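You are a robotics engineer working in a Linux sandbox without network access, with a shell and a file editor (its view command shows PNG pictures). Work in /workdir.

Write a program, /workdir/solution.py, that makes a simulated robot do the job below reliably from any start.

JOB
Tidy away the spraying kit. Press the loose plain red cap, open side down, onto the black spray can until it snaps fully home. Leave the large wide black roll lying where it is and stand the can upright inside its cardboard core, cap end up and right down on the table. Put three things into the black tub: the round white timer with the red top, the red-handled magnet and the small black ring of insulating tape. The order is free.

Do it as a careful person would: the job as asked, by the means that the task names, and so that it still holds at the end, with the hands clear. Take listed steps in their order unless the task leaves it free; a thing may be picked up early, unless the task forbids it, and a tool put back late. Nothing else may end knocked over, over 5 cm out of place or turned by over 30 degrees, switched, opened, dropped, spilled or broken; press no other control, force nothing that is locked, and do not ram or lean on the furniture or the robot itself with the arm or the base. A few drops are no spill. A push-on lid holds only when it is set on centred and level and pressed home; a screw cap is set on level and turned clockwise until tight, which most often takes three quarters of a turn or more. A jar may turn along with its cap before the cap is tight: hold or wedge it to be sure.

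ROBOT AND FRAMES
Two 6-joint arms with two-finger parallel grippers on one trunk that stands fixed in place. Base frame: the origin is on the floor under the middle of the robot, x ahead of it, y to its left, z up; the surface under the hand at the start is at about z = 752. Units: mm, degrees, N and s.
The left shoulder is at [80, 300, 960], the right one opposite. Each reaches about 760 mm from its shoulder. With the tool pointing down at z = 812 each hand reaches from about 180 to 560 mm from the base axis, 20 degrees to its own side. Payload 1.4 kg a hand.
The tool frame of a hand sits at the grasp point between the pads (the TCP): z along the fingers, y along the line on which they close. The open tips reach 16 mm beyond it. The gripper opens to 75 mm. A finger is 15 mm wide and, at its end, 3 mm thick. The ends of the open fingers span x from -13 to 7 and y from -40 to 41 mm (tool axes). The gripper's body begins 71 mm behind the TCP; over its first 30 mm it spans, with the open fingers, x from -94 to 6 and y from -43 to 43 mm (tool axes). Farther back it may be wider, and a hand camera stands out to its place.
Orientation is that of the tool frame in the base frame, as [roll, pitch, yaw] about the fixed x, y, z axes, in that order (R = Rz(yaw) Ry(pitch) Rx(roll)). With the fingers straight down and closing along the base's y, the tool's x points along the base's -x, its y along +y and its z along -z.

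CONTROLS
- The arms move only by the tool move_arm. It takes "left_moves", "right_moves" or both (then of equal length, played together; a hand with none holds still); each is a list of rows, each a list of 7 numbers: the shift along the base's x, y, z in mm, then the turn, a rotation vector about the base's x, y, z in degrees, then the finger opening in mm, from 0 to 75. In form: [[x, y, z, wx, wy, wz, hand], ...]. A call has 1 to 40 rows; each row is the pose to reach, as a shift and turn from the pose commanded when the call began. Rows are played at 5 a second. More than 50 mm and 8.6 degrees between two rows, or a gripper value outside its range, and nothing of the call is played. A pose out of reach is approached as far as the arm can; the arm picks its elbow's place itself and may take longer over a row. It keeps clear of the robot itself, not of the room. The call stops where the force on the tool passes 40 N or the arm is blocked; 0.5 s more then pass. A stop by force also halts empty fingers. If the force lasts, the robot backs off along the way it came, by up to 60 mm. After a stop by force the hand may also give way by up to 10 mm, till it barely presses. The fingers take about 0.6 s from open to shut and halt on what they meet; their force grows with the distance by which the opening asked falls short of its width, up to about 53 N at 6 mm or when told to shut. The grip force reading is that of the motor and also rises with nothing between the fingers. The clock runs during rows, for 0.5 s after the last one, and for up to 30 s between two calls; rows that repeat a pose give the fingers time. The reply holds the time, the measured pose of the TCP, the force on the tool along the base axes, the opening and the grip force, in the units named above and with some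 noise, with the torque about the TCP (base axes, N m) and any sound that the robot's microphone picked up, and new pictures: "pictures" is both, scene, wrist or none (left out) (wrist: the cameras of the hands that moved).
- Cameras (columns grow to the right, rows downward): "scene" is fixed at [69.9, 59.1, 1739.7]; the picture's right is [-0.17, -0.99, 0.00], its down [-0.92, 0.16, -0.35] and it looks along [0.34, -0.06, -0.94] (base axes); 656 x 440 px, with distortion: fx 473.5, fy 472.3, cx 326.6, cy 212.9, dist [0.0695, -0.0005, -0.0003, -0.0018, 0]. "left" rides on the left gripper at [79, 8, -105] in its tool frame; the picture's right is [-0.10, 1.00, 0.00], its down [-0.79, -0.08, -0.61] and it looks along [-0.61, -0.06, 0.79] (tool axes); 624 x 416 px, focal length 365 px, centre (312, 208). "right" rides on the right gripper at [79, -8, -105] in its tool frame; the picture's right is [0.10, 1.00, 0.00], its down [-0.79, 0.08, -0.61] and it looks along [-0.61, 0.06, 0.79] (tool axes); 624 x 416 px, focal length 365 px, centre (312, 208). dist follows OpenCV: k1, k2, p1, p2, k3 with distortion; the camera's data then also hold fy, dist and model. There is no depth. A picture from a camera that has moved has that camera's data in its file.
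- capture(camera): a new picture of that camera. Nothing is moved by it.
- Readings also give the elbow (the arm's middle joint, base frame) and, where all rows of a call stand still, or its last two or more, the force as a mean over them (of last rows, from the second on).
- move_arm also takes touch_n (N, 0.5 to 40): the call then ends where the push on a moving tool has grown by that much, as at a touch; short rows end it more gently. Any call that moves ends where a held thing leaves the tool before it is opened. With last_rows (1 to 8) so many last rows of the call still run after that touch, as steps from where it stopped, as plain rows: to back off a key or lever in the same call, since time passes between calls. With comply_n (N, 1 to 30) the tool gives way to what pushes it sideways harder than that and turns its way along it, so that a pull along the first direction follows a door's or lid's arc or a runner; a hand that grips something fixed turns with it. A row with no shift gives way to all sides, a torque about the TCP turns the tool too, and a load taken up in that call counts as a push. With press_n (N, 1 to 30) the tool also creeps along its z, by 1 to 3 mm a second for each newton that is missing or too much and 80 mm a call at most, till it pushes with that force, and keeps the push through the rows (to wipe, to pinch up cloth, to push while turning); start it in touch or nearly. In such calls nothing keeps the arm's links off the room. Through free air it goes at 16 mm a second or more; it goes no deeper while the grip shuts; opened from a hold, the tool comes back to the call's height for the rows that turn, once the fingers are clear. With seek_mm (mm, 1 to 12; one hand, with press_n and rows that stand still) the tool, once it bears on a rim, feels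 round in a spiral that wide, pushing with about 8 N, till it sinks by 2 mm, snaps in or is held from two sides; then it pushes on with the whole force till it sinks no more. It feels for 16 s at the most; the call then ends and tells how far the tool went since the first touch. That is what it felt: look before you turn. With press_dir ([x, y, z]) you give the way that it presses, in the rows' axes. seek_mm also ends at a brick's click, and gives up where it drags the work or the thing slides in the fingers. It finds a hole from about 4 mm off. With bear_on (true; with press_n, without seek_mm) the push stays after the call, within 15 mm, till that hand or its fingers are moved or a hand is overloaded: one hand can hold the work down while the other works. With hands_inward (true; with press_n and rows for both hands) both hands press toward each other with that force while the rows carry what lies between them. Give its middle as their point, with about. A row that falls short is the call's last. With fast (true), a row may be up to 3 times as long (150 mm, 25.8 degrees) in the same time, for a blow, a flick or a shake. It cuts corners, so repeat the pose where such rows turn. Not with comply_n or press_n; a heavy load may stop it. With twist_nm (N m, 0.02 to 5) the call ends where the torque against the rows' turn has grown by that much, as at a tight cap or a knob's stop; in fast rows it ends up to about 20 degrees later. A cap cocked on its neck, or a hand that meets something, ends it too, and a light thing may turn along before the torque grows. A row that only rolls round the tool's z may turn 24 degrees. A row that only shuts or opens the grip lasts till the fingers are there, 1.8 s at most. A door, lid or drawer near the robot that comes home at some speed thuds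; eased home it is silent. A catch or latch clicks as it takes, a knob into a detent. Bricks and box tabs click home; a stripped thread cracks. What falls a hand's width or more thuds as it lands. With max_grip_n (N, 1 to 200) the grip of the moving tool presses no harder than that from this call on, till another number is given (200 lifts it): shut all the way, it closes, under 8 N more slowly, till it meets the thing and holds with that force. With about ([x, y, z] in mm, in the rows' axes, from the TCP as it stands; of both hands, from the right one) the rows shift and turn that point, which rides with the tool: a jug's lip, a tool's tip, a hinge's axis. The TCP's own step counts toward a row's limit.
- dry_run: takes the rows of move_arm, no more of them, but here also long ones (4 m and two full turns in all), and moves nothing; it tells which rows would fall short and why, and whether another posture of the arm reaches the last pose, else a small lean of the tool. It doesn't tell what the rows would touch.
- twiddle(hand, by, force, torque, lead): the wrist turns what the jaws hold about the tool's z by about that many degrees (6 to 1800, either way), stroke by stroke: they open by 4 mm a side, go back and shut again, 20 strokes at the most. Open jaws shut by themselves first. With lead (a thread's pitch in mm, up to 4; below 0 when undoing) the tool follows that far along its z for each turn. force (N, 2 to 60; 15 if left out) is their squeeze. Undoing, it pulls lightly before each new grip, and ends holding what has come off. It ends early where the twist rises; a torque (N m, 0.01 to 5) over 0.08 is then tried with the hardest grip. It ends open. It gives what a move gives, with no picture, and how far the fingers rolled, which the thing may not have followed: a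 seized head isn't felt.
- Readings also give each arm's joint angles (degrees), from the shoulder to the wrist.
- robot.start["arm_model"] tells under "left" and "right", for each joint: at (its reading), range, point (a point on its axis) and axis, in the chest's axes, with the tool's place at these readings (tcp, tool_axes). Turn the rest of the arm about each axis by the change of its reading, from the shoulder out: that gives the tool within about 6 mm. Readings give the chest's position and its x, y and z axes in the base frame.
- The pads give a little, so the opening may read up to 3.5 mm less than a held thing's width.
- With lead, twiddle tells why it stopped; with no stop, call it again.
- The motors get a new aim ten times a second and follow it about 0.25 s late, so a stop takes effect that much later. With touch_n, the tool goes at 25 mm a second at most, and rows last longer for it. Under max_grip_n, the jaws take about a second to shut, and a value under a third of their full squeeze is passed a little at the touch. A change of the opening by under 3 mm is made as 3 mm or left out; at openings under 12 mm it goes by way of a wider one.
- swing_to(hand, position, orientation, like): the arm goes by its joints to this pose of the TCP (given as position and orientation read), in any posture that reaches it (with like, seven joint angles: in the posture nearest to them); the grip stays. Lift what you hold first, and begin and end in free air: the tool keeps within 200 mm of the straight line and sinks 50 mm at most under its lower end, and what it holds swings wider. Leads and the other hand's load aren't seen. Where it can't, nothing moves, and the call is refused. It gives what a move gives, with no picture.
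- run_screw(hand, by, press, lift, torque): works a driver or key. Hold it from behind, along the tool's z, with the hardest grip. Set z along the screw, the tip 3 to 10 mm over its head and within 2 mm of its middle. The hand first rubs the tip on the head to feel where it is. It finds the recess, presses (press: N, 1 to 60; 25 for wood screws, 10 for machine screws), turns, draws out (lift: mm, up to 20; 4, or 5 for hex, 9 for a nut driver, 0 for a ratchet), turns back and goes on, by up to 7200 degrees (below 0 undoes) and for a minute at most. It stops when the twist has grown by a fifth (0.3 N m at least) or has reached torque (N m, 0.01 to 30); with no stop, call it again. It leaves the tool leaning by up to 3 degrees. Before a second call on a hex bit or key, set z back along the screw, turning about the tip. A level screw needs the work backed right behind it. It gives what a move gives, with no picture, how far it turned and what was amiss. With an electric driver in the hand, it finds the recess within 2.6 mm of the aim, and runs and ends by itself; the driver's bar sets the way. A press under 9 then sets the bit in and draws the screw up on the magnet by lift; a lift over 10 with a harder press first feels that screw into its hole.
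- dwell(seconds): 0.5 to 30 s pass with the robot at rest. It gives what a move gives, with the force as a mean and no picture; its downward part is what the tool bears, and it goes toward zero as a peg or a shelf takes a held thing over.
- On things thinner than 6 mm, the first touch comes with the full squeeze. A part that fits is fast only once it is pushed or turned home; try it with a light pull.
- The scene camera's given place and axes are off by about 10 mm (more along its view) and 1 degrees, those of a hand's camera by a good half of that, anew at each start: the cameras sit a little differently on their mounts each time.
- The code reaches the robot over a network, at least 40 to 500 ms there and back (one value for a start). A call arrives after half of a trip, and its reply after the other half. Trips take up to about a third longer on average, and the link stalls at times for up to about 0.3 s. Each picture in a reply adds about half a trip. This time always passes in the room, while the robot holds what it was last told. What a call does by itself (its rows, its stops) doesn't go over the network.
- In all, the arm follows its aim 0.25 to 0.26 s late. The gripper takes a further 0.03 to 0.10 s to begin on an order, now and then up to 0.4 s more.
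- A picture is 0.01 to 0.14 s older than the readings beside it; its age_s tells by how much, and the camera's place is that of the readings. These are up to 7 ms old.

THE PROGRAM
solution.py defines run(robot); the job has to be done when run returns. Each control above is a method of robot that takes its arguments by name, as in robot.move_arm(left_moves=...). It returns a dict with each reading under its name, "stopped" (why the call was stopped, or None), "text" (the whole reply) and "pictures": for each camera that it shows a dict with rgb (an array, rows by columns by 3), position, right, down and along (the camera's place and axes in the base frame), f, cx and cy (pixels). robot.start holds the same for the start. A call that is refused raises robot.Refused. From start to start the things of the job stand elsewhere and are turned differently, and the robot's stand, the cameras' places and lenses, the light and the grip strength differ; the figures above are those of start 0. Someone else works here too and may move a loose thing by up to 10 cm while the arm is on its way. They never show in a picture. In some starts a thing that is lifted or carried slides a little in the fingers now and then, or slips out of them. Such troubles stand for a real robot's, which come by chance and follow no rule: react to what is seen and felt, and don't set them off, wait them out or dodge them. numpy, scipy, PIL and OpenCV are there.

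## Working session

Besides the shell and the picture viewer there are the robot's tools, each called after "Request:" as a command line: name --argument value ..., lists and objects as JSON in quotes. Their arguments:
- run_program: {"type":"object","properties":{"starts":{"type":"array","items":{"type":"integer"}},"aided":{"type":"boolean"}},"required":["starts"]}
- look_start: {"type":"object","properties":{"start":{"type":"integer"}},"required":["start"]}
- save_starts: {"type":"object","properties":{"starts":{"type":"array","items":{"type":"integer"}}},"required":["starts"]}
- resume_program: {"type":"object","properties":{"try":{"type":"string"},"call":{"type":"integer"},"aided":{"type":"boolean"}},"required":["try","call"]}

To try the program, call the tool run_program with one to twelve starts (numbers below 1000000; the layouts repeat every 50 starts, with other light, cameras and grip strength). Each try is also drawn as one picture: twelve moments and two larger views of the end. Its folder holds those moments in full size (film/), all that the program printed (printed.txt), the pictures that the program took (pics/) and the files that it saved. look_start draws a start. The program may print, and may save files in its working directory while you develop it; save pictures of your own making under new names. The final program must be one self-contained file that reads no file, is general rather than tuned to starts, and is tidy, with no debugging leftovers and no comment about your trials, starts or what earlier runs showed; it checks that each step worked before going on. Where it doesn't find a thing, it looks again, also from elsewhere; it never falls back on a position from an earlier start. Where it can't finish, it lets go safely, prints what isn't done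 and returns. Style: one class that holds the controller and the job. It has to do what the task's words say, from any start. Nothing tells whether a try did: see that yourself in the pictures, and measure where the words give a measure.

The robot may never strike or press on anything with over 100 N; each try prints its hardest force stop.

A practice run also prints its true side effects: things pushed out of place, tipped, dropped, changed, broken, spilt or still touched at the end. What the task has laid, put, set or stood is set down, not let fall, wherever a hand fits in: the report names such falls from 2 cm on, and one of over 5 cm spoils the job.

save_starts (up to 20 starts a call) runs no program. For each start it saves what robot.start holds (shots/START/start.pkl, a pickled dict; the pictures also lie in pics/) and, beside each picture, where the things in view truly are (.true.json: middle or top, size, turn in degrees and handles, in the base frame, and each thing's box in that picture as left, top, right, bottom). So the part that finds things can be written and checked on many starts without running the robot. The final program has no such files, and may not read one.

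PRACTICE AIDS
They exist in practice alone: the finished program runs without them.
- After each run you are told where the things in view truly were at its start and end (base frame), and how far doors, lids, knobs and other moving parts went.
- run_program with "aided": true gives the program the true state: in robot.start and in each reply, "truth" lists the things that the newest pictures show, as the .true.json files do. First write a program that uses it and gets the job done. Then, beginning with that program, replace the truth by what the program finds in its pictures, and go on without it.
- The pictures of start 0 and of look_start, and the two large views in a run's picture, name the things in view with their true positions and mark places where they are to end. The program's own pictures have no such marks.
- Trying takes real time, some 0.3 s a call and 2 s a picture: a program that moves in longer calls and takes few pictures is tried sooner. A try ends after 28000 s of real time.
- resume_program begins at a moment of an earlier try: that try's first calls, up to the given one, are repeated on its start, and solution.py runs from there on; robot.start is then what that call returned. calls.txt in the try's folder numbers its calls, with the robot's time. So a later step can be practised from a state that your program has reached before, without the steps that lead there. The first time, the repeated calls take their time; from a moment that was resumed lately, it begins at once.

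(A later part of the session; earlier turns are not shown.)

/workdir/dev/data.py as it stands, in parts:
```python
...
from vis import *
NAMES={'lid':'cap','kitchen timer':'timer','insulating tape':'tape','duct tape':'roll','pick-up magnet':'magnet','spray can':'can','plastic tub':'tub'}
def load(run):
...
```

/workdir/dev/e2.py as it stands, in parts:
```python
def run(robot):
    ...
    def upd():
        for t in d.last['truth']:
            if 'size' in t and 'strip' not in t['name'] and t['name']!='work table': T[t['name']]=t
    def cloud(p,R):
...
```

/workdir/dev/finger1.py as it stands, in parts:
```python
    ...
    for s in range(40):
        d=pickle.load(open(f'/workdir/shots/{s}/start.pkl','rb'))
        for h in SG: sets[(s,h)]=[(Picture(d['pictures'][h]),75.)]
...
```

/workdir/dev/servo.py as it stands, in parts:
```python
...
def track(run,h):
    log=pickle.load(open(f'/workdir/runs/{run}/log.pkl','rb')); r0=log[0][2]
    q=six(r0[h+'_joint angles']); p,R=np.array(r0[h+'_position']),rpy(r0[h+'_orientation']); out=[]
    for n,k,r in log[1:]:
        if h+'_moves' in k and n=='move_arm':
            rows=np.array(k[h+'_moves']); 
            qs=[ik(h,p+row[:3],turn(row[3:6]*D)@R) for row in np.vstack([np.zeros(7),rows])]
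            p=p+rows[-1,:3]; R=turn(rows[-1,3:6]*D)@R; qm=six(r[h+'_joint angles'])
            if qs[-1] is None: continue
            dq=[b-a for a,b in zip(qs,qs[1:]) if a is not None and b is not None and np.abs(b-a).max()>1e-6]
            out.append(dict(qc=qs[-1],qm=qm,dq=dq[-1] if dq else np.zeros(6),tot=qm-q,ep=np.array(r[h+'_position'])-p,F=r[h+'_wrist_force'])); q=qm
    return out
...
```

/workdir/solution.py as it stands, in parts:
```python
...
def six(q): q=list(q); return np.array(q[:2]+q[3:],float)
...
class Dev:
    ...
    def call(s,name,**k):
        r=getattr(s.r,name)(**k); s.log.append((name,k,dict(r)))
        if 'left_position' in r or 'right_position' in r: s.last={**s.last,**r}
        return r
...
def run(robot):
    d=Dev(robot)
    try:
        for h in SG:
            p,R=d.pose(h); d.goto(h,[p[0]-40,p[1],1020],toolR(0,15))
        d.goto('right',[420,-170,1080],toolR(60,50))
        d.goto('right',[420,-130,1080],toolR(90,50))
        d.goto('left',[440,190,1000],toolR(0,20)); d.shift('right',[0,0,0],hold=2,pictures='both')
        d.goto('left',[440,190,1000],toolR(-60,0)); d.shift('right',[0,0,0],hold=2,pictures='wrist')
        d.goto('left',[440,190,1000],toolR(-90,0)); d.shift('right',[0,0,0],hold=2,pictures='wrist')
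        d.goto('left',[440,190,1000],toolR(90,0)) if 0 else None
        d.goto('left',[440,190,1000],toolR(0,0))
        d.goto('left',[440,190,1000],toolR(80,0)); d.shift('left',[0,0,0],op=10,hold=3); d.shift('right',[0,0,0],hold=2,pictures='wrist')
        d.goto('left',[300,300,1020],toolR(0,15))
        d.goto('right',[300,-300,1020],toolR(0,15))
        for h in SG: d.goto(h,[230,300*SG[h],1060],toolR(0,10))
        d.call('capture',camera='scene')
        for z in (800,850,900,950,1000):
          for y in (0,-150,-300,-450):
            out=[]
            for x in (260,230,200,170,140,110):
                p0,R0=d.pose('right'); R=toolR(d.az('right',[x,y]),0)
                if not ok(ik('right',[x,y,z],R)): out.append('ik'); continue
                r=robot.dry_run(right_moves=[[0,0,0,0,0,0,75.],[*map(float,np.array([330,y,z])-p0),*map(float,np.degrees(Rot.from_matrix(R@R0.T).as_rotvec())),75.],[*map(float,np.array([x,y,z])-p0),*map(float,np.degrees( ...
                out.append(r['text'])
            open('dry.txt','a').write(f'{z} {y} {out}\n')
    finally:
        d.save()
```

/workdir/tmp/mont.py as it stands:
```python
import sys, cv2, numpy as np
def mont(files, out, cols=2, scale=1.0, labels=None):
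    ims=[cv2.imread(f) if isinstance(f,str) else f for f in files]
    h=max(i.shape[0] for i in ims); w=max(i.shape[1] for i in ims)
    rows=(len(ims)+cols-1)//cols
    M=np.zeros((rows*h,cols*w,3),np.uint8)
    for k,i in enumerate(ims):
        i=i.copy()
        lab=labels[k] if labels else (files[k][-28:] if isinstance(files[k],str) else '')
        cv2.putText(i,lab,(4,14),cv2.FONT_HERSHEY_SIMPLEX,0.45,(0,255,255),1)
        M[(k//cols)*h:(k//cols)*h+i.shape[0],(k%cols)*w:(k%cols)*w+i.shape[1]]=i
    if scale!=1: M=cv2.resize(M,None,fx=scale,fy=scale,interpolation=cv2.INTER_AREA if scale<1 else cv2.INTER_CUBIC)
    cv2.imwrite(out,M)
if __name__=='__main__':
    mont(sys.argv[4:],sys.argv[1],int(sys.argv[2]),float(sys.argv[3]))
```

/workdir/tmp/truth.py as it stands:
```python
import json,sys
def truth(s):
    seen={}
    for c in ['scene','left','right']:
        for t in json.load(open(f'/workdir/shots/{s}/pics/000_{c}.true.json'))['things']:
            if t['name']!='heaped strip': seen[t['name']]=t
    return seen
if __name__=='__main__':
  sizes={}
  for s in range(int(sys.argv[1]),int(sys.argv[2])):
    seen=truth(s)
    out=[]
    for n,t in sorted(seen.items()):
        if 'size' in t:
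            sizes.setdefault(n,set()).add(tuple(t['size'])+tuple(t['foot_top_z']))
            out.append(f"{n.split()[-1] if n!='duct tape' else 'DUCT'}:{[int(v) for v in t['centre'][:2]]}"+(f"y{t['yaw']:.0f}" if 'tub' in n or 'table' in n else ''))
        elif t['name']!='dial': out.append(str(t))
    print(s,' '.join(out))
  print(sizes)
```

View /workdir/tmp/m1.png

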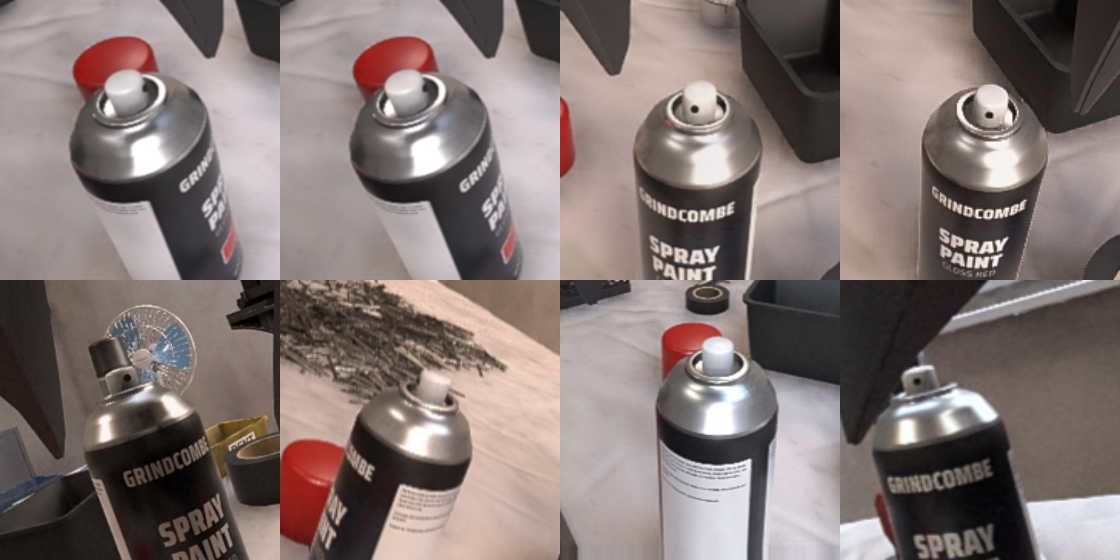

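```bash
mkdir -p /workdir/src; cd /workdir
cat > src/p1.py <<'EOF'
"""Tidy away the spraying kit.

The things are found by fitting their outlines to the pictures. The same fits tell how far the
cameras and hands are from where the robot reads them. Each move is planned against a model of the
hands and the things, and is checked in a new picture afterwards.

Units are mm, degrees and N. A pose is a 4 x 4 matrix, and a thing's origin is the middle of its foot.
"""

import itertools
import math
from types import SimpleNamespace as Record

import cv2
import numpy as np

TABLE = 750.0
SIDE = {"left": 1, "right": -1}


# ---------------------------------------------------------------------------------------- poses

def pose(position=(0, 0, 0), turn=(0, 0, 0)):
    """The pose with this position and rotation vector."""
    result = np.eye(4)
    result[:3, :3] = cv2.Rodrigues(np.radians(np.asarray(turn, float)))[0]
    result[:3, 3] = position
    return result


def nudge(six):
    return pose(six[:3], six[3:])


def parts(frame):
    """Position and rotation vector of a pose: the reverse of nudge."""
    return np.concatenate([frame[:3, 3], np.degrees(cv2.Rodrigues(frame[:3, :3])[0][:, 0])])


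def inverse(frame):
    result = np.eye(4)
    result[:3, :3] = frame[:3, :3].T
    result[:3, 3] = -frame[:3, 3] @ frame[:3, :3]
    return result


def carry(frame, points):
    return points @ frame[:3, :3].T + frame[:3, 3]


def shifted(frame, shift):
    result = frame.copy()
    result[:3, 3] += shift
    return result


def raised(frame, height):
    return shifted(frame, (0, 0, height))


def yawed(position, yaw):
    return pose(position, (0, 0, yaw))


def yaw_of(frame):
    """The heading of a pose, read from its y axis."""
    return math.degrees(math.atan2(-frame[0, 1], frame[1, 1]))


def leaning(position, heading, tilt):
    """A tool pose whose fingers close level and lean from straight down toward the heading."""
    return yawed(position, heading) @ pose(turn=(0, 180 - tilt, 0))


def apart(one, other):
    return float(np.linalg.norm(one[:3, 3] - other[:3, 3]))


def adjoint(frame):
    """Turns a nudge in the axes of frame into the same nudge in its parent's axes."""
    rotation = frame[:3, :3]
    lever = np.cross(frame[:3, 3], rotation.T).T * math.pi / 180
    return np.block([[rotation, lever], [np.zeros((3, 3)), rotation]])


def tidy_pose(position, axes):
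    """The pose nearest to three rounded axes."""
    left, _, right = np.linalg.svd(np.array(axes, float).T)
    result = pose(position)
    result[:3, :3] = left @ right
    return result


# ----------------------------------------------------------------------------------------- arms

LINKS = np.array([(60, 0, 960), (20, 0, 0), (0, 0, 264), (-60, 0, 245), (0, 0, 74), (0, 0, 0)], float)
REST = np.array([0, 0, 0, 0, 90, 0])
TOOL = np.array([43.9, 0, 166.4])
JOINT_LOW = np.array([-148, -88, 14, -88, 2, -118])
JOINT_HIGH = np.array([173, 118, 175, 88, 178, 118])
JOINT_STICK = np.array([0.25, 0.5, 0.6, 0.4, 0.25, 0.3])

# What lies between an arm's readings and the truth: joint offsets, sag of joints 2 to 5 for each
# 100 mm of overhang, a nudge of the arm's foot and a shift of the tool.
ARM_MEAN = np.array([0, 0, 0, 0, 0, 0, 0.05, 0, 0.3, 0.3, 0, 0, 0, 0, -0.8, 0, 0, 0, 0])
ARM_SPREAD = np.array([0.8, 0.6, 0.6, 3, 3, 3, 0.15, 0.15, 0.3, 0.3, 10, 10, 10, 0.3, 0.4, 0.1, 1.5, 1.5, 1.5])


def joint_axes(hand):
    side = SIDE[hand]
    return np.array([(0, 0, -side), (0, 1, 0), (0, 1, 0), (0, 1, 0), (-side, 0, 0), (0, 0, -side)], float)


def arm_foot(hand):
    return np.array([60, 300.0 * SIDE[hand], 960])


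def bearing(hand, point):
    """The heading from an arm's foot to a point."""
    x, y = point[:2] - arm_foot(hand)[:2]
    return math.degrees(math.atan2(y, x))


def joint_frames(hand, joints):
    """The frames of the six joints and, last, that of the tool."""
    frames = [pose((0, 300 * SIDE[hand], 0))]
    for link, axis, angle in zip(LINKS, joint_axes(hand), joints - REST):
        frames.append(frames[-1] @ pose(link, axis * angle))
    return frames[1:] + [frames[-1] @ pose(TOOL)]


def solve_joints(hand, tool):
    """The joint angles for a tool pose, elbow up. Out of reach, the elbow gets a value below its range."""
    side = SIDE[hand]
    x, y, z = tool[:3, 3] - tool[:3, :3] @ TOOL - arm_foot(hand)
    swing = math.atan2(y, x)
    cos, sin = math.cos(swing), math.sin(swing)
    ahead, across, up = np.array([(cos, sin, 0), (-sin, cos, 0), (0, 0, 1)]) @ tool[:3, :3]
    pitch = math.atan2(ahead[2], up[2]) % math.tau
    sway, roll = math.asin(max(-1, min(1, -across[2]))), math.atan2(across[0], across[1])
    out, height = math.hypot(x, y) - 20 - 74 * math.sin(pitch), z - 74 * math.cos(pitch)
    upper, fore = 264, math.hypot(60, 245)
    cosine = (out ** 2 + height ** 2 - upper ** 2 - fore ** 2) / (2 * upper * fore)
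    bend = math.acos(max(-1, cosine)) if cosine <= 1 else 1 - cosine
    shoulder = math.atan2(out, height) - math.atan2(fore * math.sin(bend), upper + fore * math.cos(bend))
    elbow = bend + math.atan2(60, 245)
    return np.degrees([-side * swing, shoulder, elbow, pitch - shoulder - elbow,
                       math.pi / 2 - side * sway, -side * roll])


def joint_room(joints):
    """How far the joints are from the ends of their ranges."""
    return float(min((joints - JOINT_LOW).min(), (JOINT_HIGH - joints).min()))


def joint_errors(hand, joints, errors):
    """Offset and sag of each joint in this posture."""
    _, shoulder, elbow, wrist, sway, _ = np.radians(joints)
    pitch = shoulder + elbow + wrist
    hand_out = (74 + 70 * math.sin(sway)) * math.sin(pitch)
    fore_out = hand_out + 245 * math.sin(shoulder + elbow) - 60 * math.cos(shoulder + elbow)
    overhang = [fore_out + 264 * math.sin(shoulder), fore_out, hand_out, -70 * math.cos(sway) * math.cos(pitch)]
    return errors[:6] + np.concatenate([[0], errors[6:10] * overhang, [0]]) / 100


def foot_error(hand, errors):
    return pose(arm_foot(hand)) @ nudge(errors[10:16]) @ pose(-arm_foot(hand))


def true_tool(hand, joints, errors):
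    """Where the tool is when the joints read these angles."""
    tool = joint_frames(hand, joints + joint_errors(hand, joints, errors))[-1]
    return foot_error(hand, errors) @ tool @ pose(errors[16:])


def read_joints(hand, tool, errors):
    """What the joints read when the tool is at this pose."""
    joints = solve_joints(hand, inverse(foot_error(hand, errors)) @ tool @ pose(-errors[16:]))
    return joints - joint_errors(hand, joints - errors[:6], errors)


# --------------------------------------------------------------------------------------- shapes

# An edge is known by what lies on its inner side.
RED, DARK, LIGHT, ANY, NONE = range(5)


def make_shape(profile, core=(0, 0), gap=3.0):
    """A profile of (radius, height, outline up to the next point, ring edge) swept round a rectangle."""
    table = np.array(profile, float)
    corners = table[:, :2]
    radius, height = corners.max(0)
    solid = np.zeros((680, 240), np.uint8)
    closed = corners if corners[-1, 1] == 0 else np.vstack([corners, (0, 0)])
    cv2.fillPoly(solid, [np.round((closed + (0, 60)) * 2).astype(np.int32)], 1)
    shadow = np.maximum.accumulate(solid[::-1])[::-1]

    def distances(mask):
        outside, inside = (cv2.distanceTransform(m, cv2.DIST_L2, cv2.DIST_MASK_PRECISE) for m in (1 - mask, mask))
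        return (outside - inside) / 2

    count = 4 * max(4, round(math.pi * radius / 2 / gap))
    angles = (np.arange(count) + 0.5) * math.tau / count
    normals = np.column_stack([np.cos(angles), np.sin(angles)])
    centres = np.sign(normals) * core
    for axis, sign in itertools.product((0, 1), (-1, 1)):
        normal, along = np.eye(2)[axis] * sign, np.eye(2)[1 - axis]
        steps = np.linspace(-1, 1, int(2 * core[1 - axis] / gap))[:, None]
        centres = np.vstack([centres, (normal + steps * along) * core])
        normals = np.vstack([normals, normal + 0 * steps])
    shape = Record(corners=corners, outlines=table[:, 2].astype(int), rings=table[:, 3].astype(int),
                   core=np.array(core, float), gap=gap, radius=radius, height=height, arc=count,
                   centres=centres, normals=normals, solid=distances(solid), shadow=distances(shadow),
                   reach=radius + math.hypot(*core))
    levels = np.linspace(0, height, int(height / 16) + 2)
    widths = [(solid[int(2 * level) + 120 - (level > 0)].nonzero()[0].max()) / 2 for level in levels]
    shape.skin = np.vstack([ring_points(shape, width, level)[::3] for width, level in zip(widths, levels)])
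    return shape


def ring_points(shape, radius, height):
    return np.column_stack([shape.centres + shape.normals * radius, np.full(len(shape.normals), height)])


def distance(shape, field, points):
    """Signed distance from points, in the shape's axes, to its solid or to its shadow from above."""
    x = np.maximum(np.abs(points[..., 0]) - shape.core[0], 0)
    y = np.maximum(np.abs(points[..., 1]) - shape.core[1], 0)
    column = np.minimum(2 * np.sqrt(x * x + y * y), field.shape[1] - 1)
    row = np.clip(2 * points[..., 2] + 120, 0, field.shape[0] - 1)
    return field[row.astype(int), column.astype(int)]


def hides(shape, points, eye):
    """Which points the shape hides from the eye."""
    rays = eye - points
    lengths = np.linalg.norm(rays, axis=1, keepdims=True)
    rays = rays / lengths
    span = math.hypot(shape.height / 2, shape.reach)
    nearest = (((0, 0, shape.height / 2) - points) * rays).sum(1, keepdims=True)
    first, last = np.maximum(nearest - span, 0.8), np.minimum(nearest + span, lengths)
    steps = first + np.maximum(last - first, 0) * np.linspace(0, 1, 70) ** 1.5
    return (distance(shape, shape.solid, points[:, None] + rays[:, None] * steps[..., None]) < -1.1).any(1)


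def make_edges(groups):
    """Joins groups of (points, tangents, inward directions, kind)."""
    groups = [(p, np.broadcast_to(t, p.shape), np.broadcast_to(i, p.shape), np.full(len(p), k))
              for p, t, i, k in groups if k != NONE]
    return Record(**dict(zip(("points", "tangents", "inward", "kinds"), map(np.concatenate, zip(*groups)))))


def some_edges(edges, chosen):
    return Record(**{key: values[chosen] for key, values in vars(edges).items()})


def shape_edges(shape, eye):
    """The outline and the ring edges that a shape shows to an eye."""
    spans = np.diff(shape.corners, axis=0)
    lengths = np.linalg.norm(spans, axis=1)
    slopes = spans / lengths[:, None]
    eye_out = ((eye[:2] - shape.centres) * shape.normals).sum(1)
    facing = [rise * (eye_out - r) - run * (eye[2] - z) for (r, z), (run, rise) in zip(shape.corners, slopes)]
    nowhere = np.zeros(len(eye_out), bool)
    fronts = [nowhere] + [f > 0 for f in facing] + [nowhere]
    normals = np.column_stack([shape.normals, 0 * eye_out])
    tangents, up = np.cross((0, 0, 1), normals), np.array([0, 0, 1])
    groups = []
    for i, (r, z) in enumerate(shape.corners):
        if r == 0:
            continue
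        thinned = np.arange(len(normals)) % (1 if shape.core.any() else max(1, int(0.7 * shape.radius / r))) == 0
        before, after, onward = fronts[i], fronts[i + 1], slopes[i % len(slopes)]
        for chosen, kind, (run, rise) in ((before & ~after, shape.outlines[i - 1], -slopes[i - 1]),
                                          (after & ~before, shape.outlines[i], onward),
                                          (before & after, shape.rings[i], onward)):
            chosen = chosen & thinned
            groups.append((ring_points(shape, r, z)[chosen], tangents[chosen], normals[chosen] * run + up * rise, kind))
    for i, (run, rise) in enumerate(slopes):
        count = int(lengths[i] / shape.gap + 0.5)
        here, beside = facing[i][:shape.arc], np.roll(facing[i][:shape.arc], -1)
        for j in np.nonzero((here * beside < 0) & (rise > 0.05))[0]:
            share = here[j] / (here[j] - beside[j])
            normal = normals[j] * (1 - share) + normals[(j + 1) % shape.arc] * share
            normal /= np.linalg.norm(normal)
            r, z = (shape.corners[i] + spans[i] * (np.arange(count)[:, None] + 0.5) / max(count, 1)).T
            points = np.append(shape.centres[j], 0) + np.outer(r, normal) + np.outer(z, up)
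            groups.append((points, normal * run + up * rise, up * run - normal * rise, shape.outlines[i]))
    edges = make_edges(groups)
    shown = ~hides(shape, edges.points, eye)
    if shape.core.any():
        shown &= ~hides(shape, edges.points, 4 * edges.points - 3 * eye)
    return some_edges(edges, shown)


CAP_SEAT = 141.0
TUB_FLOOR = 3.0
CAP_PROFILE = [(32.1, 0, RED, RED), (31.7, 46.8, RED, NONE), (30.6, 49.5, RED, NONE), (28.2, 51, RED, NONE),
               (0, 51, RED, NONE)]
SHAPES = {
    "cap": make_shape(CAP_PROFILE),
    "can": make_shape([(31.8, 0, ANY, NONE), (32.2, 140.5, ANY, NONE), (31.3, 145.5, ANY, LIGHT),
                       (24.9, 158.1, ANY, NONE), (15.7, 164.4, NONE, NONE), (16, 168, NONE, NONE),
                       (7, 168, LIGHT, NONE), (6.5, 179, LIGHT, NONE), (0, 179, LIGHT, NONE)]),
    "capped can": make_shape([(31.8, 0, ANY, NONE)] + [(r, CAP_SEAT + z, *kinds) for r, z, *kinds in CAP_PROFILE]),
    "roll": make_shape([(57.05, 0, DARK, NONE), (57.05, 48, DARK, NONE), (41.2, 48, NONE, LIGHT),
                        (38.1, 48, NONE, NONE), (38.1, 0, NONE, NONE)]),
    "tape": make_shape([(30.65, 0, DARK, NONE), (30.65, 19, DARK, NONE), (20.6, 19, NONE, LIGHT),
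                        (18.5, 19, NONE, NONE), (18.5, 0, NONE, NONE)]),
    "timer": make_shape([(31, 0, NONE, NONE), (31, 34, NONE, NONE), (30.5, 50.1, RED, RED), (27.8, 56.9, RED, NONE),
                         (19.9, 60.9, RED, NONE), (0, 62, RED, NONE)]),
    "magnet": make_shape([(20.6, 0, ANY, NONE), (20.9, 9.5, ANY, NONE), (6.7, 12.5, RED, RED), (6.5, 22.4, RED, NONE),
                          (11.4, 37, RED, NONE), (12.4, 62, RED, NONE), (8, 71, RED, NONE), (0, 71, RED, NONE)], gap=2),
    "tub": make_shape([(8.8, 0, DARK, NONE), (20.7, 79.3, DARK, NONE), (22.1, 80.1, DARK, NONE), (21.7, 85, DARK, NONE),
                       (17.5, 85, NONE, NONE), (6, TUB_FLOOR, NONE, NONE), (0, TUB_FLOOR, NONE, NONE)],
                      core=(67, 39.5), gap=5),
}


# ---------------------------------------------------------------------------------------- hands

def box(xs, ys, zs):
    return list(itertools.product(xs, ys, zs))


def hand_pieces(hand, opening):
    """Convex pieces of the fingers and the gripper's body, in the tool's axes."""
    pieces = []
    for side in (-1, 1):
        finger = [[(6, 37.5, 16), (6, 40.5, 16), (-7, 37.5, 17), (6, 44.5, -9), (6, 37.5, -9), (-29, 38.3, -9)],
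                  [(6, 44.5, -9), (6, 61, -49), (-29, 38.3, -9), (6, 38, -9)] + box((6, -82), (41, 61), (-68,))]
        if side < 0:
            finger += [box((6, -60), (0, 61), (-62.4, -70)), box((6, -60), (0, 32), (-62.4, -78))]
        pieces += [(np.array(piece) + (0, (opening - 75) / 2, 0)) * (1, side, 1) for piece in finger]
    pieces.append(np.array(box((-1, -90), (-43, 43), (-69, -90))))
    return [piece * (1, -SIDE[hand], 1) for piece in pieces]


def finger_edges(hand):
    """The edges that the open fingers show to their own camera."""
    lines = [((-1, 1), (6, 40.95, 12), (6, 44.3, -7), (0, -1, 0)),
             ((-1, 1), (6, 46.75, -15), (6, 58.85, -44), (0, -1, 0)),
             ((-1, 1), (-8.4, 37.2, 13), (-45.9, 39.4, -28), (0, 1, 0)),
             ((-1, 1), (6, 38.2, 16), (6, 38.7, 16), (0, 0, -1)),
             ((-1,), (6, 60.8, -55), (6, 60.8, -65), (0, -1, 0)),
             ((1,), (2.5, 60.8, -61.8), (-24, 60.8, -61.8), (0, -1, 0)),
             ((-1,), (6, 25, -62.45), (6, 8, -62.45), (0, 0, -1)),
             ((1,), (-1.45, 2, -69), (-1.45, 16, -69), (0, 0, -1))]
    groups = []
    for sides, first, last, inward in lines:
        for side in sides:
            mirror = np.array([1, -side * SIDE[hand], 1])
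            points = np.linspace(first, last, max(2, int(math.dist(first, last) / 2.5))) * mirror
            groups.append((points, (points[-1] - points[0]) / math.dist(first, last), inward * mirror, DARK))
    return make_edges(groups)


def camera_mount(hand):
    """The hand camera's pose in the tool's axes, as drawn."""
    side = SIDE[hand]
    axes = [(-0.098 * side, 0.995, 0), (-0.787, -0.077 * side, -0.612), (-0.609, -0.06 * side, 0.791)]
    return tidy_pose((79, 8 * side, -105), axes)


def hand_balls(hand, opening, mount):
    """Balls (x, y, z, radius) that cover the hand, its camera and its wrist, in the tool's axes."""
    balls = []
    for z in (15, 11, 6, 0, -7, -15, -24, -34, -44, -54, -62):
        far = np.interp(z, (-54, -43, -28, 13, 16), (-91, -62, -46, -8.4, -5))
        outer = np.interp(z, (-49, -9, 16), (61, 44.5, 40.5))
        for x in np.linspace(6, far, 2 + int((6 - far) / 9)):
            thick = outer if z < -50 else np.interp(x, (far, 6), (max(40.5, outer - 10), outer))
            for y in [thick] + [37.5] * (z > -20 or x in (6, far)):
                balls += [(x, side * (y + (opening - 75) / 2), z, 0) for side in (-1, 1)]
    balls += [(*point, 9) for point in box(np.linspace(-3, -85, 7), np.linspace(-34, 34, 6), (-72,))]
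    balls += [(-44, 0, z, 30) for z in range(-100, -200, -15)] + [(-44, 0, -240, 50), (-105, 0, -170, 45)]
    eye = carry(mount, np.array([0, 0, -12.0]))
    balls += [(*point, 6) for point in np.linspace((-15, 0, eye[2] - 5), eye - (0, 0, 5), 14)] + [(*eye, 18)]
    return np.array(balls)


# ------------------------------------------------------------------------------------- pictures

def make_picture(shot):
    """A camera's reply, made ready for fitting."""
    rgb = np.asarray(shot["rgb"], np.float32)
    white = np.percentile(rgb.mean(2), 90)
    rgb = rgb / white
    grey, redness = rgb.mean(2), rgb[..., 0] - rgb[..., 1:].max(2)
    red = (redness > 0.08) & (redness > 0.33 * rgb[..., 0])
    dark = (grey < 0.5) & (np.ptp(rgb, axis=2) < 0.06 + 0.25 * grey)
    return Record(placed=tidy_pose(shot["position"], [shot["right"], shot["down"], shot["along"]]),
                  focal=np.array([shot["f"], shot.get("fy", shot["f"])]), bend=shot.get("dist"),
                  centre=np.array([shot["cx"], shot["cy"]]) - 0.5, rgb=rgb, free=np.ones(grey.shape, bool),
                  layers=[(redness, red), (-grey, dark), (grey, None), (grey, None)], slopes={})


def project(picture, points):
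    """Pixels of points that are given in the camera's axes."""
    depth = np.maximum(points[..., 2], 1)
    x, y = np.clip(points[..., 0] / depth, -5, 5), np.clip(points[..., 1] / depth, -5, 5)
    if picture.bend is not None:
        k1, k2, p1, p2, k3 = picture.bend
        r2 = np.minimum(x * x + y * y, 2)
        scale = 1 + r2 * (k1 + r2 * (k2 + r2 * k3))
        x, y = (x * scale + 2 * p1 * x * y + p2 * (r2 + 2 * x * x), y * scale + p1 * (r2 + 2 * y * y) + 2 * p2 * x * y)
    return np.stack([x, y], -1) * picture.focal + picture.centre


def look_up(image, pixels):
    """An image's values at pixels; zero outside."""
    grid = pixels.reshape(-1, pixels.shape[-2], 2).astype(np.float32)
    return cv2.remap(image, grid, None, cv2.INTER_LINEAR).reshape(pixels.shape[:-1] + image.shape[2:])


def in_view(picture, pixels):
    return look_up(picture.free.astype(np.float32), pixels) > 0.99


def cover(picture, points, grow):
    """The mask of the convex hull of points that are given in the camera's axes."""
    mask = np.zeros(picture.free.shape, np.uint8)
    hull = cv2.convexHull(np.round(project(picture, points)).astype(np.int32))
    cv2.fillConvexPoly(mask, hull, 1)
    cv2.polylines(mask, [hull], True, 1, max(1, int(2 * grow)))
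    return mask > 0


def edge_pixels(picture, edges, placed):
    """Pixels and outward normals of the edges of a thing that is placed so before the camera."""
    pixels, along, inner = (project(picture, carry(placed, edges.points + 0.1 * step))
                            for step in (0, edges.tangents, edges.inward))
    normals = (along - pixels)[:, ::-1] * (-1, 1)
    normals /= np.maximum(np.linalg.norm(normals, axis=1, keepdims=True), 1e-9)
    return pixels, normals * np.where(((inner - pixels) * normals).sum(1) > 0, -1, 1)[:, None]


def contrast(picture, pixels, normals, kinds, blur):
    """The slope of each edge's own colour across it and along it, at pixels of shape (..., edges, 2)."""
    height = picture.free.shape[0]
    if blur not in picture.slopes:
        stack = []
        for layer, coloured in picture.layers:
            smooth = cv2.GaussianBlur(layer, (0, 0), blur)
            weight = picture.free.astype(np.float32)
            if coloured is not None:
                weight *= cv2.dilate(coloured.astype(np.uint8), np.ones((5 + 2 * int(blur),) * 2))
            weight[[0, -1]] = 0
            stack.append(np.dstack([cv2.Sobel(smooth, -1, *order, scale=-1 / 8) * weight for order in ((1, 0), (0, 1))]))
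        picture.slopes[blur] = np.vstack(stack)
    rows = np.clip(pixels[..., 1], 0, height - 1) + kinds * height
    slope = look_up(picture.slopes[blur], np.stack([pixels[..., 0], rows], -1))
    across = slope[..., 0] * normals[:, 0] + slope[..., 1] * normals[:, 1]
    along = np.abs(slope[..., 0] * normals[:, 1] - slope[..., 1] * normals[:, 0])
    return np.where(kinds == ANY, np.abs(across), across), along


def evidence(picture, pixels, normals, kinds, blur):
    """From 0 to 1: how well the picture bears out the edges at these pixels."""
    across, along = contrast(picture, pixels, normals, kinds, blur)
    strength = np.maximum(across - 1.5 * along, 0) * math.hypot(blur, 1) * np.where(kinds == ANY, 0.6, 1)
    return (strength / (strength + 0.02)).mean(-1)


def edge_offsets(picture, pixels, normals, kinds, reach):
    """How far out the nearest fitting step in colour lies from each pixel, and a weight for it."""
    steps = np.arange(-reach - 1, reach + 2)
    across, along = contrast(picture, pixels + normals * steps[:, None, None], normals, kinds, 0.7)
    middle = across[1:-1]
    peaks = (middle >= across[:-2]) & (middle >= across[2:]) & (middle > along[1:-1])
    best = (np.sqrt(np.abs(middle)) * peaks * np.exp(-0.6 * (steps[1:-1, None] / reach) ** 2)).argmax(0)
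    each = np.arange(len(pixels))
    before, peak, after = (across[best + i, each] for i in range(3))
    fine = np.clip(0.5 * (before - after) / np.minimum(before - 2 * peak + after, -1e-9), -0.5, 0.5)
    return steps[best + 1] + fine, np.clip((peak - 0.008) / 0.03, 0, 1) * peaks[best, each]


def pixel_motion(picture, points, placed):
    """How the pixels of points move with a nudge of the thing."""
    pixels = project(picture, carry(placed, points))
    return np.stack([(project(picture, carry(placed @ nudge(step), points)) - pixels) * 100
                     for step in np.eye(6) / 100], -1)


def rough_search(picture, edges, placed, covariance):
    """The nudge that brings the edges onto the picture's, sought along the two least certain ways."""
    pixels, normals = edge_pixels(picture, edges, placed)
    motion, root = pixel_motion(picture, edges.points, placed), np.linalg.cholesky(covariance)
    _, sizes, ways = np.linalg.svd((motion.mean(0) @ root))
    step = 1.5 if sizes[0] < 8 else 3
    ranges = [np.arange(-count, count + 1) * step / size for size in sizes for count in [int(3.3 * size / step)]]
    grid = np.stack(np.meshgrid(*ranges), -1).reshape(-1, 2)
    nudges = grid @ ways[:2] @ root.T
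    moved = pixels + (nudges @ motion.reshape(-1, 6).T).reshape(len(nudges), -1, 2)
    scores = evidence(picture, moved, normals, edges.kinds, 1.2 if step < 2 else 2.4)
    return nudges[(scores - 0.008 * (grid ** 2).sum(1)).argmax()]


def fit_outline(picture, edges_at, expected, covariance):
    """Fits a thing's pose before the camera, from the expected one. None where too little of it is in view."""
    edges = edges_at(expected)
    if len(edges.points) < 12:
        return None
    change, prior = rough_search(picture, edges, expected, covariance), np.linalg.inv(covariance)
    for reach in (7, 5, 3, 2, 2):
        placed = expected @ nudge(change)
        edges = edges_at(placed) if reach > 2 else edges
        if len(edges.points) < 12:
            return None
        pixels, normals = edge_pixels(picture, edges, placed)
        offsets, weights = edge_offsets(picture, pixels, normals, edges.kinds, reach)
        motion = (pixel_motion(picture, edges.points, placed) * normals[..., None]).sum(1)
        step = np.zeros(6)
        for _ in range(3):
            robust = weights / (1 + ((motion @ step - offsets) / (0.3 * reach)) ** 2) / (0.35 * reach) ** 2
            step = np.linalg.solve(motion.T @ (motion * robust[:, None]) + prior,
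                                   motion.T @ (robust * offsets) - prior @ change)
        change = change + step
    # What all edges of one picture have in common is no better known for there being many of them.
    common = np.column_stack([motion * (0.4, 0.4, 0.4, 0.4, 0.4, 0.3), 0.4 * normals, np.full(len(offsets), 0.3)])
    system = np.column_stack([common, motion, motion @ step - offsets]) * np.sqrt(robust)[:, None]
    reduced = np.linalg.qr(np.vstack([system, np.eye(9, 16)]), mode="r")[9:15, 9:]
    placed = expected @ nudge(change)
    return Record(placed=placed, rows=reduced[:, :6], misfit=reduced[:, 6], edges=len(offsets),
                  score=float(evidence(picture, *edge_pixels(picture, edges, placed), edges.kinds, 0.7)))


def sweep(picture, camera, shape, rests, places):
    """For each place on the table, how well the picture shows the shape there, and in which rest pose."""
    to_camera = inverse(camera)
    scores = np.zeros((len(rests), len(places)))
    tile = 0.15 * np.linalg.norm(places.mean(0) - camera[:3, 3])
    _, tiles = np.unique(np.floor(places[:, :2] / tile), axis=0, return_inverse=True)
    for number in range(tiles.max() + 1):
        chosen = np.nonzero(tiles.ravel() == number)[0]
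        middle = places[chosen].mean(0)
        for i, rest in enumerate(rests):
            placed = to_camera @ shifted(rest, middle)
            edges = shape_edges(shape, inverse(placed)[:3, 3])
            edges = some_edges(edges, slice(None, None, 1 + len(edges.points) // 48))
            points = carry(placed, edges.points) + ((places[chosen] - middle) @ camera[:3, :3])[:, None]
            normals = edge_pixels(picture, edges, placed)[1]
            scores[i, chosen] = evidence(picture, project(picture, points), normals, edges.kinds, 1.2)
    return scores.max(0), scores.argmax(0)
EOF
cat > tmp/t_scene.py <<'EOF'
import sys,pickle,time; sys.path.insert(0,'/workdir/src'); sys.path.insert(0,'/workdir/tmp')
from p1 import *
from truth import truth
NAMES={'lid':'cap','kitchen timer':'timer','insulating tape':'tape','duct tape':'roll','pick-up magnet':'magnet','spray can':'can','plastic tub':'tub'}
def true_things(s):
    t=truth(s); out={NAMES[n]:np.array(v['centre'][:2]) for n,v in t.items() if n in NAMES}
    tb=t['work table']; a=np.radians(tb['yaw']+90); out['cap']=np.array(tb['centre'][:2])+np.array([[np.cos(a),-np.sin(a)],[np.sin(a),np.cos(a)]])@[-315,-280]
    return out
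def arm_mask(pic,cam,st):
    for h in SIDE:
        q=np.delete(st[h+'_joint angles'],2); F=joint_frames(h,q); w=inverse(cam)
        cube=np.array(box((-1,1),(-1,1),(-1,1)))
        for a,b in zip(F[:4],F[1:5]): pic.free&=~cover(pic,carry(w,np.vstack([carry(a,cube*42),carry(b,cube*42)])),2)
        pic.free&=~cover(pic,carry(w@F[-1],np.vstack(hand_pieces(h,75)+[box((-140,0),(-35,35),(-135,-205))])),3)
if __name__=='__main__':
  for s in range(int(sys.argv[1]),int(sys.argv[2])):
    st=pickle.load(open(f'/workdir/shots/{s}/start.pkl','rb')); pic=make_picture(st['pictures']['scene']); cam=pic.placed; arm_mask(pic,cam,st); T=true_things(s); t0=time.time(); line=f'{s}:'
    for name in ('tub','roll','can','cap','timer','tape','magnet'):
        sh=SHAPES[name]; step=9 if name=='tub' else 5
        P=np.array(box(np.arange(50,900,step),np.arange(-800,800,step),[TABLE])); P=P[np.min([np.linalg.norm(P-arm_foot(h),axis=1) for h in SIDE],0)<880]
        top=project(pic,carry(inverse(cam),P+[0,0,sh.height])); P=P[(top>-10).all(1)&(top<(666,450)).all(1)]
        rests=[yawed((0,0,0),a) for a in range(0,180,12)] if name=='tub' else [pose()]
        sc,k=sweep(pic,cam,sh,rests,P); c=[]
        for n in range(5):
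            i=sc.argmax(); s0=sc[i]; sc[np.linalg.norm(P-P[i],axis=1)<30]=0
            def ed(pl):
                e=shape_edges(sh,inverse(pl)[:3,3]); return some_edges(e,in_view(pic,project(pic,carry(pl,e.points))))
            f=fit_outline(pic,ed,inverse(cam)@shifted(rests[k[i]],P[i]),np.diag([5,5,10,1,1,5.])**2)
            if f: 
                share=f.edges/len(shape_edges(sh,inverse(f.placed)[:3,3]).points)
                c.append((f.score*share**.5,f.score,share,P[i][:2]))
        c.sort(key=lambda a:-a[0])
        good=[a for a in c if name not in T and a is c[0] or name in T and np.linalg.norm(a[3]-T[name])<50]; bad=[a for a in c if not any(a is g for g in good) and not(good and np.linalg.norm(a[3]-good[0][3])<60)]
        who=[n for n in T if bad and np.linalg.norm(bad[0][3]-T[n])<50]
        line+=f" {name} {good[0][0]*100 if good else 0:.0f}"+(f"({good[0][2]:.1f})" if good and good[0][2]<.9 else '')+f"/{bad[0][0]*100 if bad else 0:.0f}{who[0][:3] if who else ''}"
    print(line,'%.0fs'%(time.time()-t0),flush=True)
EOF
export OPENBLAS_NUM_THREADS=1; (python tmp/t_scene.py 0 20 > tmp/a.txt 2>&1 &  python tmp/t_scene.py 20 40 > tmp/b.txt 2>&1; wait); cat tmp/a.txt tmp/b.txt
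```

```text
0: tub 84/27 roll 88/22tub can 45/34tap cap 84/45 timer 89/76cap tape 86/35 magnet 0/30tap 5s
1: tub 71/38 roll 87/24 can 40/32cap cap 87/54tim timer 88/78cap tape 89/40can magnet 54(0.9)/29tim 3s
2: tub 80/46 roll 86/28 can 47/46 cap 89/50tim timer 89/82cap tape 89/44can magnet 70/34 5s
3: tub 82/36 roll 86/23 can 59/41tap cap 87/60tim timer 88/90cap tape 89/36can magnet 53/38tap 4s
4: tub 72/33 roll 87/20 can 43/31 cap 88/48tim timer 88/72cap tape 87/40 magnet 0/29cap 3s
5: tub 0/45 roll 84/24 can 31/40 cap 81/85tim timer 88/89cap tape 88/47can magnet 49/34 4s
6: tub 77/27 roll 81/20 can 54/39 cap 87/54tim timer 88/86cap tape 87/38can magnet 45(0.4)/28tim 4s
7: tub 88/39 roll 77/25tub can 60/51 cap 86/55tim timer 89/76cap tape 90/32 magnet 65/34 5s
8: tub 77/30 roll 68(0.6)/22 can 49/41 cap 87/59tim timer 88/84cap tape 88/37can magnet 60/29tim 6s
9: tub 76/36 roll 78/22 can 50/33 cap 87/58tim timer 89/80cap tape 84/39can magnet 48(0.6)/32 4s
10: tub 81/33 roll 87/27 can 47/38 cap 88/50tim timer 88/79cap tape 87/37can magnet 65/30 5s
11: tub 81/39 roll 91/25 can 49/45 cap 86/53tim timer 87/74cap tape 47(0.3)/34can magnet 59/28tim 4s
12: tub 70/23 roll 88/21 can 53/40 cap 86/44tim timer 83/80cap tape 81/43tim magnet 54/31tap 4s
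13: tub 82/50 roll 82/30 can 60/33 cap 85/81tim timer 87/87cap tape 87/43 magnet 0/31tap 3s
14: tub 80/32 roll 87/24tub can 48/36 cap 85/50tim timer 88/81cap tape 72(0.7)/36can magnet 0/29cap 7s
15: tub 76/38 roll 83/20 can 46/41 cap 87/47tim timer 88/77cap tape 90/35can magnet 66(0.9)/29 3s
16: tub 83/20rol roll 87/28 can 50/36 cap 84/42tim timer 88/79cap tape 83/38can magnet 29(0.3)/30cap 6s
17: tub 74/40tap roll 87/26 can 49/30 cap 84/45tim timer 88/79cap tape 84/38can magnet 49(0.6)/32tap 5s
18: tub 88/36 roll 83/28 can 58/37 cap 87/84tim timer 88/89cap tape 88/48 magnet 0/32tap 4s
19: tub 80/29 roll 84/24tub can 53/39 cap 85/50tim timer 87/84cap tape 87/32can magnet 61/27tim 5s
20: tub 75/30 roll 82/23 can 49/33 cap 86/47tim timer 88/88cap tape 88/44can magnet 59/32tap 4s
21: tub 77/24 roll 83/27 can 50/39 cap 86/51tim timer 83/87cap tape 88/35can magnet 62/32tim 6s
22: tub 71/44 roll 84/26 can 53/46 cap 86/48tim timer 86/76cap tape 88/42can magnet 59/27 4s
23: tub 81/42 roll 87/24 can 40/48rol cap 87/49tim timer 88/82cap tape 87/36can magnet 67/26cap 4s
24: tub 80/40 roll 0/21 can 59/33tap cap 88/48tim timer 88/76cap tape 87/45can magnet 65/41 5s
25: tub 75/37 roll 47(0.6)/24 can 57/42tap cap 85/66tim timer 88/88cap tape 86/29rol magnet 50/38tap 3s
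26: tub 83/30 roll 84/31tub can 0/37 cap 89/58tim timer 88/89cap tape 88/35can magnet 59/32tim 5s
27: tub 75/32 roll 87/19 can 59/53 cap 86/44tim timer 88/74cap tape 76/43can magnet 64/27tim 3s
28: tub 59(0.7)/43 roll 47/32 can 51/38 cap 84/82tim timer 86/81cap tape 85/37 magnet 28/34 4s
29: tub 76/29 roll 63(0.6)/30 can 35/38rol cap 89/59tim timer 89/84cap tape 90/44can magnet 0/30tim 4s
30: tub 70/33 roll 77/23 can 48/35 cap 87/49tim timer 89/82cap tape 90/44can magnet 61/36 3s
31: tub 71/39 roll 79/19 can 58/36tap cap 84/52tim timer 87/85cap tape 81/38can magnet 58/36tap 5s
32: tub 77/36 roll 90/23 can 64/41 cap 86/60tim timer 88/86cap tape 89/42 magnet 0/35tap 4s
33: tub 84/40 roll 88/25 can 49/55rol cap 86/42 timer 87/73cap tape 88/33can magnet 62/27tim 4s
34: tub 76/35 roll 81/30 can 60/35 cap 80/85tim timer 86/86cap tape 87/43 magnet 42/40tap 6s
35: tub 75/42 roll 88/24tub can 52/41tap cap 85/54 timer 88/87cap tape 88/39can magnet 0/37tap 4s
36: tub 79/41 roll 82/26 can 50/41 cap 85/48tim timer 88/86cap tape 87/39can magnet 60/29cap 6s
37: tub 75/40 roll 87/21 can 56/37cap cap 87/41tim timer 88/78cap tape 89/42can magnet 0/27tim 5s
38: tub 86/38 roll 71/29 can 58/29 cap 85/52tim timer 88/79cap tape 89/34can magnet 63/30 4s
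39: tub 79/29 roll 87/21 can 52/42 cap 86/60tim timer 88/87cap tape 88/37can magnet 61/35tap 6s
```

```bash
cd /workdir; cat > tmp/t_can.py <<'EOF'
from t_scene import *
from mont import mont
ims=[]
name=sys.argv[1]
for s in map(int,sys.argv[2:]):
    st=pickle.load(open(f'/workdir/shots/{s}/start.pkl','rb')); pic=make_picture(st['pictures']['scene']); cam=pic.placed; arm_mask(pic,cam,st); T=true_things(s)
    sh=SHAPES[name]; step=5
    P=np.array(box(np.arange(50,900,step),np.arange(-800,800,step),[TABLE])); P=P[np.min([np.linalg.norm(P-arm_foot(h),axis=1) for h in SIDE],0)<880]
    top=project(pic,carry(inverse(cam),P+[0,0,sh.height])); P=P[(top>-10).all(1)&(top<(666,450)).all(1)]
    sc,k=sweep(pic,cam,sh,[pose()],P); near=np.linalg.norm(P[:,:2]-T[name],axis=1)<45
    def ed(pl):
        e=shape_edges(sh,inverse(pl)[:3,3]); return some_edges(e,in_view(pic,project(pic,carry(pl,e.points))))
    for m in (near,~near):
        i=(sc*m).argmax(); f=fit_outline(pic,ed,inverse(cam)@pose(P[i]),np.diag([5,5,10,1,1,5.])**2)
        uv=project(pic,carry(f.placed,ed(f.placed).points)); c=np.round(uv.mean(0)).astype(int); r=36
        im=cv2.resize(cv2.getRectSubPix(np.ascontiguousarray(st['pictures']['scene']['rgb'][...,::-1]),(2*r+1,)*2,tuple(map(float,c))),None,fx=3,fy=3,interpolation=cv2.INTER_CUBIC)
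        if m is near: ims.append(im.copy())
        for u,v in ((uv-c+r+.5)*3).astype(int): cv2.circle(im,(u,v),0,(0,255,0),-1)
        cv2.putText(im,'%d %.2f %.2f'%(s,sc[i],f.score),(2,210),0,.45,(0,255,255),1); ims.append(im)
mont(ims,'/workdir/tmp/m1.png',6)
EOF
cd tmp; python t_can.py can 1 2 5 23 29 33 7 27
```

```text
(no output)
```

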